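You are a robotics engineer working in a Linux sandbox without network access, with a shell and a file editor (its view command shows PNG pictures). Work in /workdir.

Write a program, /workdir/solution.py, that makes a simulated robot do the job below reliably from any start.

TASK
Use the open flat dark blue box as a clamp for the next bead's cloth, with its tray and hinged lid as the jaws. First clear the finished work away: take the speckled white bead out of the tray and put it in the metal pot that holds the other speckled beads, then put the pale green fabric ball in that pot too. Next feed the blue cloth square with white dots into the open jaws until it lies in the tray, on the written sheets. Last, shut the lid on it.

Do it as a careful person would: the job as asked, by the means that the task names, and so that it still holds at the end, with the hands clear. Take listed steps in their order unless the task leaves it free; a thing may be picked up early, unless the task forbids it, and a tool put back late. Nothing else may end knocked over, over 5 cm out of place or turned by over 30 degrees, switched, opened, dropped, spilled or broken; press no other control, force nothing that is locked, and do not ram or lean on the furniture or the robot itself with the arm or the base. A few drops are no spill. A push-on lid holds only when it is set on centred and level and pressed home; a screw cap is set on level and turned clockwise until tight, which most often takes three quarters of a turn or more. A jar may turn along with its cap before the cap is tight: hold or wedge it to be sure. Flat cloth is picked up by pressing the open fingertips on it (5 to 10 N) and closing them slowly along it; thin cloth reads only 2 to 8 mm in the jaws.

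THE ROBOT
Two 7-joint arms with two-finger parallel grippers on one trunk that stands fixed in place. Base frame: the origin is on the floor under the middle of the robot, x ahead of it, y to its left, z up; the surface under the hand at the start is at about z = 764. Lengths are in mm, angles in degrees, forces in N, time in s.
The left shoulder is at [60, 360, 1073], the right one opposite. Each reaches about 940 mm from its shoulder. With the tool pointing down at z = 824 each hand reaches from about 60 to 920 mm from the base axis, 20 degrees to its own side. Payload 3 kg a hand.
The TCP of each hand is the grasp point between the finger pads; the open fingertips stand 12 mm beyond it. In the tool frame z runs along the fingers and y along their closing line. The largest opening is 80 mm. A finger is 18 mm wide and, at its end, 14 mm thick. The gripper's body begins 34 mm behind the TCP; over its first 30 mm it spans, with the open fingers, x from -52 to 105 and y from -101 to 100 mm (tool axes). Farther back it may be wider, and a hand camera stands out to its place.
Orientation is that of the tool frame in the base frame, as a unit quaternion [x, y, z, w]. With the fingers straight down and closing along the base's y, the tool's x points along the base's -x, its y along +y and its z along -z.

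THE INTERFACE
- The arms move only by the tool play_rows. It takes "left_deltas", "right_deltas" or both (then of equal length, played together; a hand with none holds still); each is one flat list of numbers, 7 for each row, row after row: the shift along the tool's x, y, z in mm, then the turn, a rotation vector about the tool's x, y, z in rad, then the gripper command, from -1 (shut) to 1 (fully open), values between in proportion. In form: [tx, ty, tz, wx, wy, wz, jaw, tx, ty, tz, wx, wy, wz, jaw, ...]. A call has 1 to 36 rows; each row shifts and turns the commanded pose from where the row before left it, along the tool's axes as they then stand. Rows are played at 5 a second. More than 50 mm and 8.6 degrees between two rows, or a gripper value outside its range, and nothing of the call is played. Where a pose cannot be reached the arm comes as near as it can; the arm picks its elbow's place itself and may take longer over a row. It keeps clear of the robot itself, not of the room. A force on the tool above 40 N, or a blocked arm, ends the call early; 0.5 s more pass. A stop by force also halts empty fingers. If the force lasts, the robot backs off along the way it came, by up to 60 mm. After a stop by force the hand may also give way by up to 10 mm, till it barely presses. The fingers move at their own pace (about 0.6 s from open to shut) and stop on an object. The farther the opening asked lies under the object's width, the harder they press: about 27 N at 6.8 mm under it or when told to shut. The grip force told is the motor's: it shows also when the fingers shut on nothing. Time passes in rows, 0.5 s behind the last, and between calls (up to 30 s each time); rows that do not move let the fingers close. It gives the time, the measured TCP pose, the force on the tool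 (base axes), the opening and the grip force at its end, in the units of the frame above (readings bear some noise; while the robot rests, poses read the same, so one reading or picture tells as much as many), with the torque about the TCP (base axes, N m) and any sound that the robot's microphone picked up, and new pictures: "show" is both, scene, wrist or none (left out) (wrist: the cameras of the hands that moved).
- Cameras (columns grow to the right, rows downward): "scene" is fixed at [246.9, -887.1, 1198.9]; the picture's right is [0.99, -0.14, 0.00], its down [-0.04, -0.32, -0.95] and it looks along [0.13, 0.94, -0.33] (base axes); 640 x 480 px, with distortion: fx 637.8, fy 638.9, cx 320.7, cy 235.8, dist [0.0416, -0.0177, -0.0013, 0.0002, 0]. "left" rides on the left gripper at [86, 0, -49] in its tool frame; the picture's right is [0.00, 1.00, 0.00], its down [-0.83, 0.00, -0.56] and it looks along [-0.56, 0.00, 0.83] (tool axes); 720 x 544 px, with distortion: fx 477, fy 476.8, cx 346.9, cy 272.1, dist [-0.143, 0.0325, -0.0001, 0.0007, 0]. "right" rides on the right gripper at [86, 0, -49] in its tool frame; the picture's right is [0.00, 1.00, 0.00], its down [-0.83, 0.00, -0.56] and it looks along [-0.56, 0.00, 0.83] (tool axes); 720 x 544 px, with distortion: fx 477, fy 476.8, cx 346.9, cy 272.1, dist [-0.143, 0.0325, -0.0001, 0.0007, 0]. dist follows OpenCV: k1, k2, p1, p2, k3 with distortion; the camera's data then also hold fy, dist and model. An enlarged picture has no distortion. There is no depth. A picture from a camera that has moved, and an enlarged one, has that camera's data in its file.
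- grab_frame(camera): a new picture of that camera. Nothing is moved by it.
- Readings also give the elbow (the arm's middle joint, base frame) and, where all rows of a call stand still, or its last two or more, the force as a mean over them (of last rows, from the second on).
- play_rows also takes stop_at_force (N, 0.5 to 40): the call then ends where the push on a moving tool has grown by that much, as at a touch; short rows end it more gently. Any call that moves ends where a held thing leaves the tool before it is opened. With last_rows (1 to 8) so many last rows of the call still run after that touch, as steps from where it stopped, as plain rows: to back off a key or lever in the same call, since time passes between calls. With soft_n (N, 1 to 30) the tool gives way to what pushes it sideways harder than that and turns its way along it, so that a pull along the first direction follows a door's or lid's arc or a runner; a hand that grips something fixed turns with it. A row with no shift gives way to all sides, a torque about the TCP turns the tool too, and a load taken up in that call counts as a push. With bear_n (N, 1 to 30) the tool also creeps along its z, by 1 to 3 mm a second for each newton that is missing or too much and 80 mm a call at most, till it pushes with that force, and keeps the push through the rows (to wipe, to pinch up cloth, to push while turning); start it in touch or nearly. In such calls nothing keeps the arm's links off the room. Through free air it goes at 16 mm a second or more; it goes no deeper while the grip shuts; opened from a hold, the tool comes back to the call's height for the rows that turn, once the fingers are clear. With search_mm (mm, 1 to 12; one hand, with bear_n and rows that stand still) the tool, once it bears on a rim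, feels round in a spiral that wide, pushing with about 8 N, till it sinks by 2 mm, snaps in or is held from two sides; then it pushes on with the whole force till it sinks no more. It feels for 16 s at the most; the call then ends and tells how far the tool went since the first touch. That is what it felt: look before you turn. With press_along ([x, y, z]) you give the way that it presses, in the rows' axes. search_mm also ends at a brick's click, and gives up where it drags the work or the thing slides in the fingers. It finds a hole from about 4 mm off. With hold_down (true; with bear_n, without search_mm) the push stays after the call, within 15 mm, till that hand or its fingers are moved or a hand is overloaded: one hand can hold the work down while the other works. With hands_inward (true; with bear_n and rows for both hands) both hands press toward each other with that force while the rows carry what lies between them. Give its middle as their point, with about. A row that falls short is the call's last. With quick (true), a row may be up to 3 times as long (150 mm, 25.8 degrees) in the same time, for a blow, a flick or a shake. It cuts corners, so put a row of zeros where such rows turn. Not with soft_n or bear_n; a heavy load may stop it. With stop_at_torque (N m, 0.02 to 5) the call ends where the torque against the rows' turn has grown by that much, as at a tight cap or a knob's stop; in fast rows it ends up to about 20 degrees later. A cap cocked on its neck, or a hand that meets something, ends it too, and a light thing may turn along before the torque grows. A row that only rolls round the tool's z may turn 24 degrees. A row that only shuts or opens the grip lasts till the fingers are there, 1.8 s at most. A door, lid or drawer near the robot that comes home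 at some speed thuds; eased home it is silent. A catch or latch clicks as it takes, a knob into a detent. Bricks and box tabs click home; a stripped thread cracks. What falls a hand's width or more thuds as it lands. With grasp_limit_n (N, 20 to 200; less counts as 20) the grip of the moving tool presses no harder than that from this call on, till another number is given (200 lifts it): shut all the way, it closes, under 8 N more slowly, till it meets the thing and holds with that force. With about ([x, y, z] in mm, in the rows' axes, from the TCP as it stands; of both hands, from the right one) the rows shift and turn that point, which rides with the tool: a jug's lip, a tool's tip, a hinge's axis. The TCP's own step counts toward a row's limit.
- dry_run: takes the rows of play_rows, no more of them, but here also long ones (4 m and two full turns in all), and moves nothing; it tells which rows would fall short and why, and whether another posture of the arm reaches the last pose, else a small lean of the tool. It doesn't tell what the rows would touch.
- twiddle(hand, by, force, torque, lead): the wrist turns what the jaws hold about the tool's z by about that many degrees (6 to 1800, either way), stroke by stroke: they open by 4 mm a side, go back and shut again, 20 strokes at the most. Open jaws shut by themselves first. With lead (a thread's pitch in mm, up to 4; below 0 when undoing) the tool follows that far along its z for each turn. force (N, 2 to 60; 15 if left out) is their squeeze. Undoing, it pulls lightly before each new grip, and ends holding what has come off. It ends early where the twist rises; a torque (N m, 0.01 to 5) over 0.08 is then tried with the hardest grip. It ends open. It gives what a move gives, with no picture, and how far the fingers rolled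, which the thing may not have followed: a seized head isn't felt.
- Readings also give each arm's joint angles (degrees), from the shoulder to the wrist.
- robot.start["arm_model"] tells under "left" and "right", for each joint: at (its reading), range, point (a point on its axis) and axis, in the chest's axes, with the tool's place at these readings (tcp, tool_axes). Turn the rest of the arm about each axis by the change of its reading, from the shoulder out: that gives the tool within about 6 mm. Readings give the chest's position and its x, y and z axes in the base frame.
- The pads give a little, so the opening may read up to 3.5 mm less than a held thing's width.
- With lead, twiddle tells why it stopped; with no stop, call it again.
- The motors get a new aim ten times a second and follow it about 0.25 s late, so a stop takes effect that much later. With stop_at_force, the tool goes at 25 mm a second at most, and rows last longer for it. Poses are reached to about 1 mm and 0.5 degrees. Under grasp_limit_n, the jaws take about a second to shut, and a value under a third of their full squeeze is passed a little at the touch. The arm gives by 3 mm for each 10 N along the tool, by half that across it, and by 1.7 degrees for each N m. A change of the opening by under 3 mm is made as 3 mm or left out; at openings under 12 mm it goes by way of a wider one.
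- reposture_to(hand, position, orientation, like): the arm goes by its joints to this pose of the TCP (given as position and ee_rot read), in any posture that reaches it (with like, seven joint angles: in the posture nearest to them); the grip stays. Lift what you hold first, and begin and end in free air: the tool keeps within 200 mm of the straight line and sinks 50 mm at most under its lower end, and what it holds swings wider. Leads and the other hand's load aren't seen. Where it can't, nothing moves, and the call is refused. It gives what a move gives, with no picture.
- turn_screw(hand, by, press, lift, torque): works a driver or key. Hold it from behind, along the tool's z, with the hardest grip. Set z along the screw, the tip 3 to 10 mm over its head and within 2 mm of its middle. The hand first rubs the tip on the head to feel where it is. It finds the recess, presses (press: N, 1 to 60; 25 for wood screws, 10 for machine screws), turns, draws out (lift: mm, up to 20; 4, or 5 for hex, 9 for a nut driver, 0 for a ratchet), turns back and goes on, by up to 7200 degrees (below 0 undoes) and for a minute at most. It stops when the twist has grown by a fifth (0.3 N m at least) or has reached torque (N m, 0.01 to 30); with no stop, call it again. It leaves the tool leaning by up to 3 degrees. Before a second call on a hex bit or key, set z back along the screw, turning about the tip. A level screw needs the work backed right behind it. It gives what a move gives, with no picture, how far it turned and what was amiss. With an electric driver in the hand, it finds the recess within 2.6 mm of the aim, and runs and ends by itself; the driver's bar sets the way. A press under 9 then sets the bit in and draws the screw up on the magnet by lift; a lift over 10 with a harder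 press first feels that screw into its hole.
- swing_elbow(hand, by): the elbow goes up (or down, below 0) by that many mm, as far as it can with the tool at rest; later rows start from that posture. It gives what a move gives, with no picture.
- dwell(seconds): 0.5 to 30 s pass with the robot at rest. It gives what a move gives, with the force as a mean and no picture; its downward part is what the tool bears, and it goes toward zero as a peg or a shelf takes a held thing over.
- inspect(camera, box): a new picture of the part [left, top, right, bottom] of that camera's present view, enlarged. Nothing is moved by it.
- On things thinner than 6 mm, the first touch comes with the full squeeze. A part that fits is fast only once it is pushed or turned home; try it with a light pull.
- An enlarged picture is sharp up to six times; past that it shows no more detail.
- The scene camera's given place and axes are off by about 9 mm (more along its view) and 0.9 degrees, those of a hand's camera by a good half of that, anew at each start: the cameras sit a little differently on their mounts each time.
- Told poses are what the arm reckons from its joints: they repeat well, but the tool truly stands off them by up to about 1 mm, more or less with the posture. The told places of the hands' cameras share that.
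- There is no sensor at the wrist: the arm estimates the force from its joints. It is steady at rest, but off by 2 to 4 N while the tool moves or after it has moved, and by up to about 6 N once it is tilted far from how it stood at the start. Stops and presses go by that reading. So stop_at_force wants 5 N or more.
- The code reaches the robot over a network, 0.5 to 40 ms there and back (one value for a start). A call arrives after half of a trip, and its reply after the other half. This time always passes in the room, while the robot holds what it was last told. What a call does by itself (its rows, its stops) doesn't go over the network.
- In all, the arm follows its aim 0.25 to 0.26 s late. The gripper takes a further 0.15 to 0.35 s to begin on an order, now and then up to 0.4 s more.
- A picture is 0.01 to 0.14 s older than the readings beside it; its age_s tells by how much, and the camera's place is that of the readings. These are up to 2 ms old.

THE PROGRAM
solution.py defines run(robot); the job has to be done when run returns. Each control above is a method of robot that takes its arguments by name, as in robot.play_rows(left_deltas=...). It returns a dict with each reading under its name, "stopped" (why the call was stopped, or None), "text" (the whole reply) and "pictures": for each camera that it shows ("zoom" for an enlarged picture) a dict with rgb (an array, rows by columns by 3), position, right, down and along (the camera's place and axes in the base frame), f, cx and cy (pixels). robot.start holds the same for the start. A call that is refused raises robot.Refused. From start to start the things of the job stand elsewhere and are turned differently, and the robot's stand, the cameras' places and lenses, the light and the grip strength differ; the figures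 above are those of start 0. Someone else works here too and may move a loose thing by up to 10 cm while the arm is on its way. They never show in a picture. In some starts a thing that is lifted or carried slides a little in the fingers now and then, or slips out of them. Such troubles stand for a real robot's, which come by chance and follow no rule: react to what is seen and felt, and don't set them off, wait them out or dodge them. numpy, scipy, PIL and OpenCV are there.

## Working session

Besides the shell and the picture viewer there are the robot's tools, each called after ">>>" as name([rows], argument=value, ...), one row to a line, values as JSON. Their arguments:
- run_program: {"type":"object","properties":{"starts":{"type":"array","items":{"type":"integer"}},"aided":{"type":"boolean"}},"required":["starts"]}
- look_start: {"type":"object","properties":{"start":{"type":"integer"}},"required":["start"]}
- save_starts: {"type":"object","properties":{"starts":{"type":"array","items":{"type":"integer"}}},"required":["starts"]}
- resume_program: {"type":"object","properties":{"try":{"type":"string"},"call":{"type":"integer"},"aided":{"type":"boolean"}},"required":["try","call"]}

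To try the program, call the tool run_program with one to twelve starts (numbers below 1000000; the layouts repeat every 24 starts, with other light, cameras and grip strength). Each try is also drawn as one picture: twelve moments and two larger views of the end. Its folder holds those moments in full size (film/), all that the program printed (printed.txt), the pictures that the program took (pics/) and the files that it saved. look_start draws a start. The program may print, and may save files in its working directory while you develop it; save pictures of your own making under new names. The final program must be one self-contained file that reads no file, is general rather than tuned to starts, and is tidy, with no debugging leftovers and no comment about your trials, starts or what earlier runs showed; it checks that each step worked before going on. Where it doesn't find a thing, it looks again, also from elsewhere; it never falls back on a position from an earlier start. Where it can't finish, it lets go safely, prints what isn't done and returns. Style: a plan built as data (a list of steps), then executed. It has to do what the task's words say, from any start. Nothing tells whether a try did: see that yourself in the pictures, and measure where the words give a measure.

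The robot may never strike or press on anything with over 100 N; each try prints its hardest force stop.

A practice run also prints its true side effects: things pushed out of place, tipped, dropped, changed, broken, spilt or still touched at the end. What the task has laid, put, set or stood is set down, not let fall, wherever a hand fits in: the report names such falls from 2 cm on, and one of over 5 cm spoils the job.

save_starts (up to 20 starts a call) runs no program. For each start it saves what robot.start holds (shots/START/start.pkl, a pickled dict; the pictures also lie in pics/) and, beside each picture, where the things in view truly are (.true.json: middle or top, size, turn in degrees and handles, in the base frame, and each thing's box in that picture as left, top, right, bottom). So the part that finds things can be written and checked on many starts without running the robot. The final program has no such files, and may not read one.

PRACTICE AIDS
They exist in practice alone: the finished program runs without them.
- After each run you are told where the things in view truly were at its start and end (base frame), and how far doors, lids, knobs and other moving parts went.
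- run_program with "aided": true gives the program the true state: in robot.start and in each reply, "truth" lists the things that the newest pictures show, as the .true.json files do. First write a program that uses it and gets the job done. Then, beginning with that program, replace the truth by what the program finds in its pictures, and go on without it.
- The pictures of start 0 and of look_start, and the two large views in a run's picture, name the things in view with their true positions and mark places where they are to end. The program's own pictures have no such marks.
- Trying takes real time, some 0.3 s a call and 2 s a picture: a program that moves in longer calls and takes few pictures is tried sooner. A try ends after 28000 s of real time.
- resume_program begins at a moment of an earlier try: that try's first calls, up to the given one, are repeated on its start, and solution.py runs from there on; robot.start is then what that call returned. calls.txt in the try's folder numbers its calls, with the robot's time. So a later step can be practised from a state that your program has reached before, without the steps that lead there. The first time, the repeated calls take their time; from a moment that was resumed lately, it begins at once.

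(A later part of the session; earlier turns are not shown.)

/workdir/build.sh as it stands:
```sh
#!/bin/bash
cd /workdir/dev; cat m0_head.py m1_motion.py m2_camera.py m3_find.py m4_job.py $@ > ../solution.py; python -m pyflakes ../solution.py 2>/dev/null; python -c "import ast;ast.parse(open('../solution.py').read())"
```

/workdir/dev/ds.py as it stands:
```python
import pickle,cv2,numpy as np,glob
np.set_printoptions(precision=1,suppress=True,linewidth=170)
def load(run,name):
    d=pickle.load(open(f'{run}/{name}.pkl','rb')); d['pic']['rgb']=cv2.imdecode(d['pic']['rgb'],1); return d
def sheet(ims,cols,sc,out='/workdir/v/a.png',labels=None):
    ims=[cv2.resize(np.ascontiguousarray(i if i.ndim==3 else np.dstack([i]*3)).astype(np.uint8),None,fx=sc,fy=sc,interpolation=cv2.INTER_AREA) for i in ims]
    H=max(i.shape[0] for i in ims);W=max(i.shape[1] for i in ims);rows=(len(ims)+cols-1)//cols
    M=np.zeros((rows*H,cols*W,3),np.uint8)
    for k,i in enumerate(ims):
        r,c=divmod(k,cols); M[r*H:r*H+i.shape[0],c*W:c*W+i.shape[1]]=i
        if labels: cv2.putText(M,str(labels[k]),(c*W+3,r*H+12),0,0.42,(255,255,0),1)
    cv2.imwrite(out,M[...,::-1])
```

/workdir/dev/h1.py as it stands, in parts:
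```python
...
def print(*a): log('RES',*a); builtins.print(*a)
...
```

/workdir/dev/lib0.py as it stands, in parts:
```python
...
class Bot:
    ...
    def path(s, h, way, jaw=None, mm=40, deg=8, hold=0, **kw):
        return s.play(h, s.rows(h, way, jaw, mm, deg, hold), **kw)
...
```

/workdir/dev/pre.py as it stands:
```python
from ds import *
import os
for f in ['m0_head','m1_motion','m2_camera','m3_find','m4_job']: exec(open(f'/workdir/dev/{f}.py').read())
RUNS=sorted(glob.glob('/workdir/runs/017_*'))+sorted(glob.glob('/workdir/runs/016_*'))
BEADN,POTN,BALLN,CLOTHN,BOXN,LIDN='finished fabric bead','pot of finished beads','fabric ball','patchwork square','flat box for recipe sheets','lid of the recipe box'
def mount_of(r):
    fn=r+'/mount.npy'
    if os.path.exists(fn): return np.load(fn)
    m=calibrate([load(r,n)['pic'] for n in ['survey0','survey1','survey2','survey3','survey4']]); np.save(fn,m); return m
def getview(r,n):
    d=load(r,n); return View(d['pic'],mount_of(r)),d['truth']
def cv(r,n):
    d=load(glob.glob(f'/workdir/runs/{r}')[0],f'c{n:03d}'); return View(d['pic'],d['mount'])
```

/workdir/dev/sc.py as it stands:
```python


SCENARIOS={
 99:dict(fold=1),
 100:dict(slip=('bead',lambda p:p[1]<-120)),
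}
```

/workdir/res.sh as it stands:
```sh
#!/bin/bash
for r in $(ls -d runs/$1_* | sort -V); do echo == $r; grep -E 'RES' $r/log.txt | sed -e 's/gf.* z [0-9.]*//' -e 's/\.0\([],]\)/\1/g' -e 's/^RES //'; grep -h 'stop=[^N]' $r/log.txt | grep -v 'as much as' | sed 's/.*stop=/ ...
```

>>> run_program(starts=[97,99,100,105], aided=true)

```text
start 97: the program ran to its end; ended at 135 s after 78 calls; force stops 0; side effects: none; picture: runs/030_start97/film.png
truly, at the start (base frame, mm): finished fabric bead middle [388.0, 41.0, 777.0], turned -91.0 degrees; pot of finished beads middle [333.0, -426.0, 790.0], turned 64.0 degrees; fabric ball middle [655.0, -70.0, 781.0], turned -90.0 degrees; patchwork square middle [370.0, 290.0, 760.0], its own corners [[311.0, 341.0, 760.0], [319.0, 231.0, 760.0], [429.0, 239.0, 760.0], [421.0, 349.0, 760.0]], 100% lying open; flat box for recipe sheets middle [410.0, 70.0, 766.0], turned -90.0 degrees; lid of the recipe box middle [502.0, 70.0, 837.0], turned to 110.0 degrees (shut 0.0, open 110.0); long darning needle middle [762.0, 149.0, 817.0], turned 56.0 degrees; glass-headed pin middle [779.0, 191.0, 808.0], turned -99.0 degrees; glass-headed pin middle [781.0, 148.0, 809.0], turned 107.0 degrees; glass-headed pin middle [793.0, 178.0, 809.0], turned -150.0 degrees; glass-headed pin middle [797.0, 159.0, 808.0], turned 159.0 degrees; scrap bowl middle [740.0, 355.0, 782.0], turned -90.0 degrees; pincushion middle [775.0, 168.0, 788.0], turned -90.0 degrees; bail of the pot of finished beads middle [355.0, -381.0, 822.0], turned to -0.0 degrees (shut 0.0, open 165.0); recipe sheet middle [410.0, 70.0, 764.0], its own corners [[351.0, 134.0, 764.0], [354.0, 4.0, 764.0], [469.0, 6.0, 764.0], [466.0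, 136.0, 764.0]], 100% lying open; recipe sheet middle [410.0, 70.0, 764.0], its own corners [[354.0, 136.0, 764.0], [351.0, 6.0, 764.0], [466.0, 4.0, 764.0], [469.0, 134.0, 764.0]], 100% lying open
truly, at the end (base frame, mm): finished fabric bead middle [312.0, -424.0, 790.0], turned -139.0 degrees; pot of finished beads middle [331.0, -426.0, 790.0], turned 64.0 degrees; fabric ball middle [348.0, -429.0, 801.0], turned -173.0 degrees; flat box for recipe sheets middle [411.0, 70.0, 766.0], turned -90.0 degrees; lid of the recipe box middle [409.0, 70.0, 773.0], turned to -0.0 degrees (shut 0.0, open 110.0); frosted craft mat middle [684.0, 0.0, 765.0], turned -90.0 degrees; stray fabric scrap middle [634.0, -109.0, 766.0], its own corners [[628.0, -95.0, 766.0], [627.0, -117.0, 766.0], [639.0, -118.0, 766.0], [640.0, -107.0, 766.0]], 100% lying open; stray fabric scrap middle [710.0, -24.0, 766.0], its own corners [[699.0, -19.0, 766.0], [696.0, -25.0, 766.0], [728.0, -30.0, 766.0], [717.0, -21.0, 766.0]], 100% lying open; leather thimble middle [666.0, -125.0, 772.0], turned -82.0 degrees; long darning needle middle [762.0, 149.0, 817.0], turned 56.0 degrees; thread spool middle [757.0, 19.0, 791.0], turned 134.0 degrees; glass-headed pin middle [781.0, 148.0, 809.0], turned 107.0 degrees; glass-headed pin middle [779.0, 191.0, 808.0], turned -99.0 degrees; stray fabric scrap middle [733.0, -91.0, 766.0], its own corners [[727.0, -90.0, 766.0], [732.0, -96.0, 766.0], [739.0, -93.0, 767.0], [735.0, -83.0, 766.0]], 100% lying open; pincushion middle [775.0, 168.0, 788.0], turned -90.0 degrees; fabric scrap middle [702.0, -137.0, 766.0], its own corners [[698.0, -130.0, 766.0], [698.0, -142.0, 766.0], [708.0, -140.0, 766.0], [708.0, -140.0, 766.0]], 100% lying open
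truly, parts that move: lid of the recipe box turns from 0 (shut) to 110 (open) degrees: 110 at the start, -0 to 110 on the way, -0 at the end; bail of the pot of finished beads turns from 0 (shut) to 165 (open) degrees: -0 at the start, -0 to -0 on the way, -0 at the end; sewing box lid turns from 0 (shut) to 93 (open) degrees: -0 at the start, -0 to -0 on the way, -0 at the end; bail of the small aluminium pot turns from 0 (shut) to 165 (open) degrees: -0 at the start, -0 to -0 on the way, -0 at the end; second drawer of the notions chest slides from 0 (shut) to 140 (open) mm: 0 at the start, 0 to 0 on the way, 0 at the end; third drawer of the notions chest slides from 0 (shut) to 140 (open) mm: 0 at the start, 0 to 0 on the way, 0 at the end; top drawer of the notions chest slides from 0 (shut) to 140 (open) mm: 0 at the start, 0 to 0 on the way, 0 at the end; craft scale tare button slides from 0 (shut) to 2 (open) mm: -0 at the start, -0 to -0 on the way, -0 at the end
The job is done.

start 99: the program ran to its end; ended at 144 s after 76 calls; force stops 0; side effects: none; picture: runs/030_start99/film.png
truly, at the start (base frame, mm): finished fabric bead middle [388.0, 41.0, 777.0], turned -91.0 degrees; pot of finished beads middle [330.0, -231.0, 790.0], turned 144.0 degrees; fabric ball middle [655.0, -70.0, 781.0], turned -90.0 degrees; patchwork square middle [370.0, 290.0, 760.0], its own corners [[311.0, 341.0, 760.0], [319.0, 231.0, 760.0], [429.0, 239.0, 760.0], [421.0, 349.0, 760.0]], 100% lying open; flat box for recipe sheets middle [410.0, 70.0, 766.0], turned -90.0 degrees; lid of the recipe box middle [502.0, 70.0, 837.0], turned to 110.0 degrees (shut 0.0, open 110.0); bail of the small aluminium pot middle [775.0, -256.0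, 828.0], turned to -0.0 degrees (shut 0.0, open 165.0); threaded needle middle [654.0, -78.0, 787.0], turned 83.0 degrees; leather thimble middle [666.0, -125.0, 772.0], turned -82.0 degrees; fabric scrap middle [680.0, -176.0, 766.0], its own corners [[677.0, -171.0, 766.0], [675.0, -181.0, 766.0], [682.0, -184.0, 766.0], [685.0, -170.0, 767.0]], 100% lying open; fabric scrap middle [681.0, -169.0, 766.0], its own corners [[677.0, -168.0, 766.0], [677.0, -172.0, 766.0], [686.0, -170.0, 766.0], [682.0, -165.0, 766.0]], 100% lying open; fabric scrap middle [685.0, -181.0, 766.0], its own corners [[683.0, -177.0, 767.0], [681.0, -185.0, 766.0], [687.0, -186.0, 766.0], [689.0, -177.0, 766.0]], 100% lying open; fabric scrap middle [688.0, -164.0, 766.0], its own corners [[685.0, -160.0, 766.0], [685.0, -169.0, 766.0], [690.0, -168.0, 766.0], [692.0, -159.0, 766.0]], 100% lying open; fabric scrap middle [695.0, -174.0, 766.0], its own corners [[686.0, -169.0, 767.0], [684.0, -178.0, 766.0], [703.0, -179.0, 766.0], [709.0, -170.0, 766.0]], 100% lying open; fabric scrap middle [698.0, -186.0, 766.0], its own corners [[692.0, -181.0, 766.0], [699.0, -190.0, 766.0], [702.0, -191.0, 766.0], [700.0, -183.0, 766.0]], 100% lying open; fabric scrap middle [699.0, -181.0, 766.0], its own corners [[694.0, -178.0, 766.0], [694.0, -185.0, 766.0], [704.0, -185.0, 766.0], [705.0, -177.0, 766.0]], 100% lying open
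truly, at the end (base frame, mm): pot of finished beads middle [330.0, -231.0, 790.0], turned 144.0 degrees; fabric ball middle [295.0, -244.0, 801.0], turned -22.0 degrees; patchwork square middle [410.0, 74.0, 768.0], its own corners [[345.0, 87.0, 765.0], [402.0, 51.0, 772.0], [470.0, 50.0, 765.0], [425.0, 81.0, 765.0]], 37% lying open; flat box for recipe sheets middle [410.0, 71.0, 766.0], turned -90.0 degrees; lid of the recipe box middle [408.0, 71.0, 773.0], turned to -0.0 degrees (shut 0.0, open 110.0); recipe sheet middle [410.0, 71.0, 764.0], its own corners [[351.0, 134.0, 764.0], [354.0, 4.0, 764.0], [469.0, 7.0, 764.0], [466.0, 137.0, 764.0]], 100% lying open; recipe sheet middle [410.0, 71.0, 764.0], its own corners [[353.0, 136.0, 764.0], [351.0, 6.0, 764.0], [466.0, 5.0, 764.0], [468.0, 135.0, 764.0]], 100% lying open; frosted craft mat middle [685.0, 0.0, 765.0], turned -90.0 degrees; stray fabric scrap middle [634.0, -109.0, 766.0], its own corners [[628.0, -95.0, 766.0], [627.0, -117.0, 766.0], [639.0, -118.0, 766.0], [640.0, -107.0, 766.0]], 100% lying open; stray fabric scrap middle [710.0, -24.0, 766.0], its own corners [[699.0, -19.0, 766.0], [696.0, -25.0, 766.0], [728.0, -30.0, 766.0], [717.0, -21.0, 766.0]], 100% lying open; glass-headed pin middle [752.0, 166.0, 808.0], turned 4.0 degrees; bail of the pot of finished beads middle [289.0, -201.0, 822.0], turned to -0.0 degrees (shut 0.0, open 165.0); leather thimble middle [666.0, -125.0, 772.0], turned -82.0 degrees; long darning needle middle [762.0, 149.0, 817.0], turned 56.0 degrees; thread spool middle [757.0, 19.0, 791.0], turned 134.0 degrees; glass-headed pin middle [781.0, 148.0, 809.0], turned 107.0 degrees
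truly, parts that move: lid of the recipe box turns from 0 (shut) to 110 (open) degrees: 110 at the start, -0 to 110 on the way, -0 at the end; bail of the small aluminium pot turns from 0 (shut) to 165 (open) degrees: -0 at the start, -0 to -0 on the way, -0 at the end; bail of the pot of finished beads turns from 0 (shut) to 165 (open) degrees: -0 at the start, -0 to -0 on the way, -0 at the end; sewing box lid turns from 0 (shut) to 93 (open) degrees: -0 at the start, -0 to -0 on the way, -0 at the end; craft scale tare button slides from 0 (shut) to 2 (open) mm: -0 at the start, -0 to -0 on the way, -0 at the end
The job is done.

start 100: the program ran to its end; ended at 164 s after 93 calls; force stops 0; side effects: none; picture: runs/030_start100/film.png
truly, at the start (base frame, mm): finished fabric bead middle [388.0, 41.0, 777.0], turned -91.0 degrees; pot of finished beads middle [306.0, -409.0, 790.0], turned 168.0 degrees; fabric ball middle [655.0, -70.0, 781.0], turned -90.0 degrees; patchwork square middle [370.0, 290.0, 760.0], its own corners [[311.0, 341.0, 760.0], [319.0, 231.0, 760.0], [429.0, 239.0, 760.0], [421.0, 349.0, 760.0]], 100% lying open; flat box for recipe sheets middle [410.0, 70.0, 766.0], turned -90.0 degrees; lid of the recipe box middle [502.0, 70.0, 837.0], turned to 110.0 degrees (shut 0.0, open 110.0); sewing box lid middle [641.0, -381.0, 813.0], turned to -0.0 degrees (shut 0.0, open 93.0); bail of the small aluminium pot middle [775.0, -256.0, 828.0], turned to -0.0 degrees (shut 0.0, open 165.0); fabric scrap middle [680.0, -176.0, 766.0], its own corners [[677.0, -171.0, 766.0], [675.0, -181.0, 766.0], [682.0, -184.0, 766.0], [685.0, -170.0, 767.0]], 100% lying open; fabric scrap middle [685.0, -181.0, 766.0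], its own corners [[683.0, -177.0, 767.0], [681.0, -185.0, 766.0], [687.0, -186.0, 766.0], [689.0, -177.0, 766.0]], 100% lying open; fabric scrap middle [681.0, -169.0, 766.0], its own corners [[677.0, -168.0, 766.0], [677.0, -172.0, 766.0], [686.0, -170.0, 766.0], [682.0, -165.0, 766.0]], 100% lying open; fabric scrap middle [698.0, -186.0, 766.0], its own corners [[692.0, -181.0, 766.0], [699.0, -190.0, 766.0], [702.0, -191.0, 766.0], [700.0, -183.0, 766.0]], 100% lying open; fabric scrap middle [688.0, -164.0, 766.0], its own corners [[685.0, -160.0, 766.0], [685.0, -169.0, 766.0], [690.0, -168.0, 766.0], [692.0, -159.0, 766.0]], 100% lying open; fabric scrap middle [695.0, -174.0, 766.0], its own corners [[686.0, -169.0, 767.0], [684.0, -178.0, 766.0], [703.0, -179.0, 766.0], [709.0, -170.0, 766.0]], 100% lying open; fabric scrap middle [699.0, -181.0, 766.0], its own corners [[694.0, -178.0, 766.0], [694.0, -185.0, 766.0], [704.0, -185.0, 766.0], [705.0, -177.0, 766.0]], 100% lying open; leather thimble middle [666.0, -125.0, 772.0], turned -82.0 degrees
truly, at the end (base frame, mm): finished fabric bead middle [291.0, -420.0, 791.0], turned -172.0 degrees; pot of finished beads middle [306.0, -409.0, 790.0], turned 168.0 degrees; fabric ball middle [317.0, -417.0, 801.0], turned -155.0 degrees; flat box for recipe sheets middle [410.0, 70.0, 766.0], turned -90.0 degrees; lid of the recipe box middle [409.0, 70.0, 773.0], turned to -0.0 degrees (shut 0.0, open 110.0); frosted craft mat middle [685.0, 0.0, 765.0], turned -90.0 degrees; stray fabric scrap middle [634.0, -109.0, 766.0], its own corners [[628.0, -95.0, 766.0], [627.0, -117.0, 766.0], [639.0, -118.0, 766.0], [640.0, -107.0, 766.0]], 100% lying open; stray fabric scrap middle [710.0, -24.0, 766.0],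 its own corners [[699.0, -19.0, 766.0], [696.0, -25.0, 766.0], [728.0, -30.0, 766.0], [717.0, -21.0, 766.0]], 100% lying open; leather thimble middle [666.0, -125.0, 772.0], turned -82.0 degrees; long darning needle middle [762.0, 149.0, 817.0], turned 56.0 degrees; thread spool middle [757.0, 19.0, 791.0], turned 134.0 degrees; glass-headed pin middle [781.0, 148.0, 809.0], turned 107.0 degrees; stray fabric scrap middle [733.0, -91.0, 766.0], its own corners [[727.0, -90.0, 766.0], [732.0, -96.0, 766.0], [739.0, -93.0, 767.0], [735.0, -83.0, 766.0]], 100% lying open; glass-headed pin middle [779.0, 191.0, 808.0], turned -99.0 degrees; fabric scrap middle [702.0, -137.0, 766.0], its own corners [[698.0, -130.0, 766.0], [698.0, -142.0, 766.0], [708.0, -140.0, 766.0], [708.0, -140.0, 766.0]], 100% lying open; pincushion middle [775.0, 168.0, 788.0], turned -90.0 degrees
truly, parts that move: lid of the recipe box turns from 0 (shut) to 110 (open) degrees: 110 at the start, -0 to 110 on the way, -0 at the end; sewing box lid turns from 0 (shut) to 93 (open) degrees: -0 at the start, -0 to -0 on the way, -0 at the end; bail of the small aluminium pot turns from 0 (shut) to 165 (open) degrees: -0 at the start, -0 to -0 on the way, -0 at the end; bail of the pot of finished beads turns from 0 (shut) to 165 (open) degrees: -0 at the start, -0 to -0 on the way, -0 at the end; top drawer of the notions chest slides from 0 (shut) to 140 (open) mm: 0 at the start, 0 to 0 on the way, 0 at the end; second drawer of the notions chest slides from 0 (shut) to 140 (open) mm: 0 at the start, 0 to 0 on the way, 0 at the end; third drawer of the notions chest slides from 0 (shut) to 140 (open) mm: 0 at the start, 0 to 0 on the way, 0 at the end
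put the white bead in the pot of beads: the held thing left the tool
The job is done.

start 105: the program ran to its end; ended at 132 s after 78 calls; force stops 0; side effects: none; picture: runs/030_start105/film.png
truly, at the start (base frame, mm): finished fabric bead middle [388.0, 141.0, 777.0], turned -91.0 degrees; pot of finished beads middle [386.0, -252.0, 790.0], turned 33.0 degrees; fabric ball middle [655.0, 31.0, 781.0], turned -90.0 degrees; patchwork square middle [370.0, 390.0, 760.0], its own corners [[311.0, 441.0, 760.0], [319.0, 331.0, 760.0], [429.0, 339.0, 760.0], [421.0, 449.0, 760.0]], 100% lying open; flat box for recipe sheets middle [410.0, 170.0, 766.0], turned -90.0 degrees; lid of the recipe box middle [502.0, 170.0, 837.0], turned to 110.0 degrees (shut 0.0, open 110.0); bail of the pot of finished beads middle [428.0, -224.0, 822.0], turned to -0.0 degrees (shut 0.0, open 165.0); finished fabric bead middle [403.0, -229.0, 777.0], turned -67.0 degrees; stray fabric scrap middle [634.0, -9.0, 766.0], its own corners [[628.0, 5.0, 766.0], [627.0, -17.0, 766.0], [639.0, -18.0, 766.0], [640.0, -7.0, 766.0]], 100% lying open; finished fabric bead middle [414.0, -256.0, 777.0], turned -67.0 degrees; finished fabric bead middle [386.0, -252.0, 777.0], turned -67.0 degrees; leather thimble middle [666.0, -25.0, 772.0], turned -82.0 degrees; fabric scrap middle [680.0, -76.0, 766.0], its own corners [[677.0, -71.0, 766.0], [675.0, -81.0, 766.0], [682.0, -84.0, 766.0], [685.0, -70.0, 767.0]], 100% lying open; fabric scrap middle [681.0, -69.0, 766.0], its own corners [[677.0, -68.0, 766.0], [677.0, -72.0, 766.0], [686.0, -69.0, 766.0], [682.0, -65.0, 766.0]], 100% lying open; finished fabric bead middle [397.0, -278.0, 777.0], turned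 -67.0 degrees; fabric scrap middle [685.0, -81.0, 766.0], its own corners [[683.0, -77.0, 767.0], [681.0, -85.0, 766.0], [687.0, -86.0, 766.0], [689.0, -77.0, 766.0]], 100% lying open
truly, at the end (base frame, mm): pot of finished beads middle [390.0, -249.0, 790.0], turned 34.0 degrees; fabric ball middle [374.0, -257.0, 801.0], turned -134.0 degrees; patchwork square middle [412.0, 168.0, 766.0], its own corners [[355.0, 218.0, 765.0], [372.0, 112.0, 765.0], [462.0, 127.0, 765.0], [465.0, 220.0, 765.0]], 89% lying open; flat box for recipe sheets middle [410.0, 170.0, 766.0], turned -90.0 degrees; lid of the recipe box middle [409.0, 170.0, 773.0], turned to -0.0 degrees (shut 0.0, open 110.0); recipe sheet middle [410.0, 169.0, 764.0], its own corners [[351.0, 233.0, 764.0], [354.0, 103.0, 764.0], [469.0, 105.0, 764.0], [466.0, 235.0, 764.0]], 100% lying open; recipe sheet middle [410.0, 170.0, 764.0], its own corners [[354.0, 236.0, 764.0], [351.0, 106.0, 764.0], [466.0, 104.0, 764.0], [469.0, 234.0, 764.0]], 100% lying open; frosted craft mat middle [685.0, 101.0, 765.0], turned -90.0 degrees; stray fabric scrap middle [634.0, -9.0, 766.0], its own corners [[628.0, 5.0, 766.0], [627.0, -17.0, 766.0], [639.0, -18.0, 766.0], [640.0, -7.0, 766.0]], 100% lying open; stray fabric scrap middle [710.0, 76.0, 766.0], its own corners [[699.0, 81.0, 766.0], [696.0, 75.0, 766.0], [728.0, 70.0, 766.0], [717.0, 80.0, 766.0]], 100% lying open; leather thimble middle [666.0, -25.0, 772.0], turned -82.0 degrees; long darning needle middle [762.0, 249.0, 817.0], turned 56.0 degrees; thread spool middle [757.0, 119.0, 791.0], turned 134.0 degrees; glass-headed pin middle [781.0, 249.0, 809.0], turned 107.0 degrees; fabric scrap middle [702.0, -37.0, 766.0], its own corners [[699.0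, -30.0, 766.0], [698.0, -42.0, 766.0], [708.0, -40.0, 766.0], [708.0, -40.0, 766.0]], 100% lying open; pincushion middle [775.0, 268.0, 788.0], turned -90.0 degrees
truly, parts that move: lid of the recipe box turns from 0 (shut) to 110 (open) degrees: 110 at the start, -0 to 110 on the way, -0 at the end; bail of the pot of finished beads turns from 0 (shut) to 165 (open) degrees: -0 at the start, -0 to -0 on the way, -0 at the end; sewing box lid turns from 0 (shut) to 93 (open) degrees: -0 at the start, -0 to -0 on the way, -0 at the end; top drawer of the notions chest slides from 0 (shut) to 140 (open) mm: 0 at the start, 0 to 0 on the way, 0 at the end; second drawer of the notions chest slides from 0 (shut) to 140 (open) mm: 0 at the start, 0 to 0 on the way, 0 at the end; third drawer of the notions chest slides from 0 (shut) to 140 (open) mm: 0 at the start, 0 to 0 on the way, 0 at the end; bottom drawer of the notions chest slides from 0 (shut) to 140 (open) mm: 0 at the start, 0 to 0 on the way, 0 at the end
The job is done.
```

```bash
cd /workdir && ./res.sh 030; cd dev; cat > t.py <<'EOF'
from pre import *
ims=[];lab=[]
for r in sorted(glob.glob('/workdir/runs/030_*')):
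    D=[load(r,os.path.basename(f)[:-4]) for f in sorted(glob.glob(r+'/c*.pkl'))]
    pot=[d for d in D if 'is_in_pot' in d['stack']][-1]; tray=[d for d in D if 'shut_lid' in d['stack']][0]
    for d in (pot,tray,D[-1]): ims.append(d['pic']['rgb'][40:400,130:600]); lab.append(r[-8:])
sheet(ims,6,0.55,labels=lab)
EOF
python t.py
```

```text
== runs/030_start97
pinch [372.5 247.5] 4 41 gap 1.8
tail None
in tray True 0.72 [57.1 53.9] (0.88, 778.0)
lid felt at 786.1
The job is done.
== runs/030_start99
pinch [370.2 291.9] -25 56 gap 1.9
in tray True 0.27 [64.4 20.8] (0.36, 777.0)
lid felt at 786.2
The job is done.
== runs/030_start100
SLIP [ -42.8 -141.1  865. ] 0.0
put the white bead in the pot of beads: the held thing left the tool
MOVED white bead [356.7 -53.7] 0.0 was [389.5  40.5]
pinch [375.  244.7] 4 41 gap 1.8
tail 9.4
in tray True 0.78 [59.8 53.5] (0.89, 780.0)
lid felt at 786.4
The job is done.
== runs/030_start105
pinch [374.1 345.5] 4 41 gap 1.9
tail 2.5
in tray True 0.73 [53.5 55. ] (0.89, 778.0)
lid felt at 786.1
The job is done.
```

View /workdir/v/a.png

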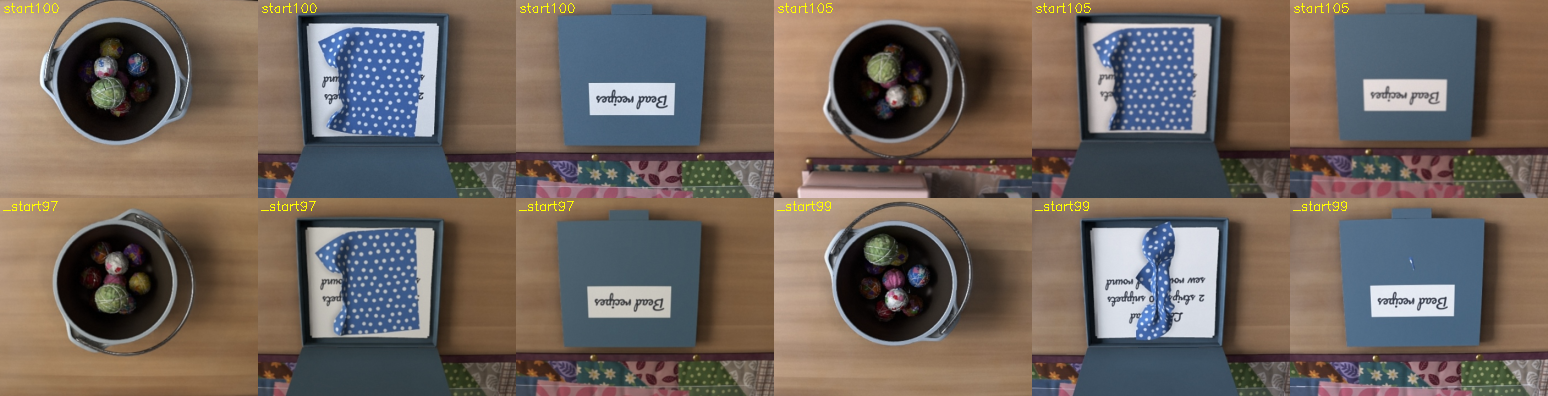

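```bash
cd /workdir && printf '\n\nSCENARIOS={}\n' > dev/sc.py && ./build.sh sc.py h1.py && python -c "print([ (s,s%24) for s in (240002,360005,480006,720007,840010,960011,120003,4808)])"
```

```text
[(240002, 2), (360005, 5), (480006, 6), (720007, 7), (840010, 10), (960011, 11), (120003, 3), (4808, 8)]
```

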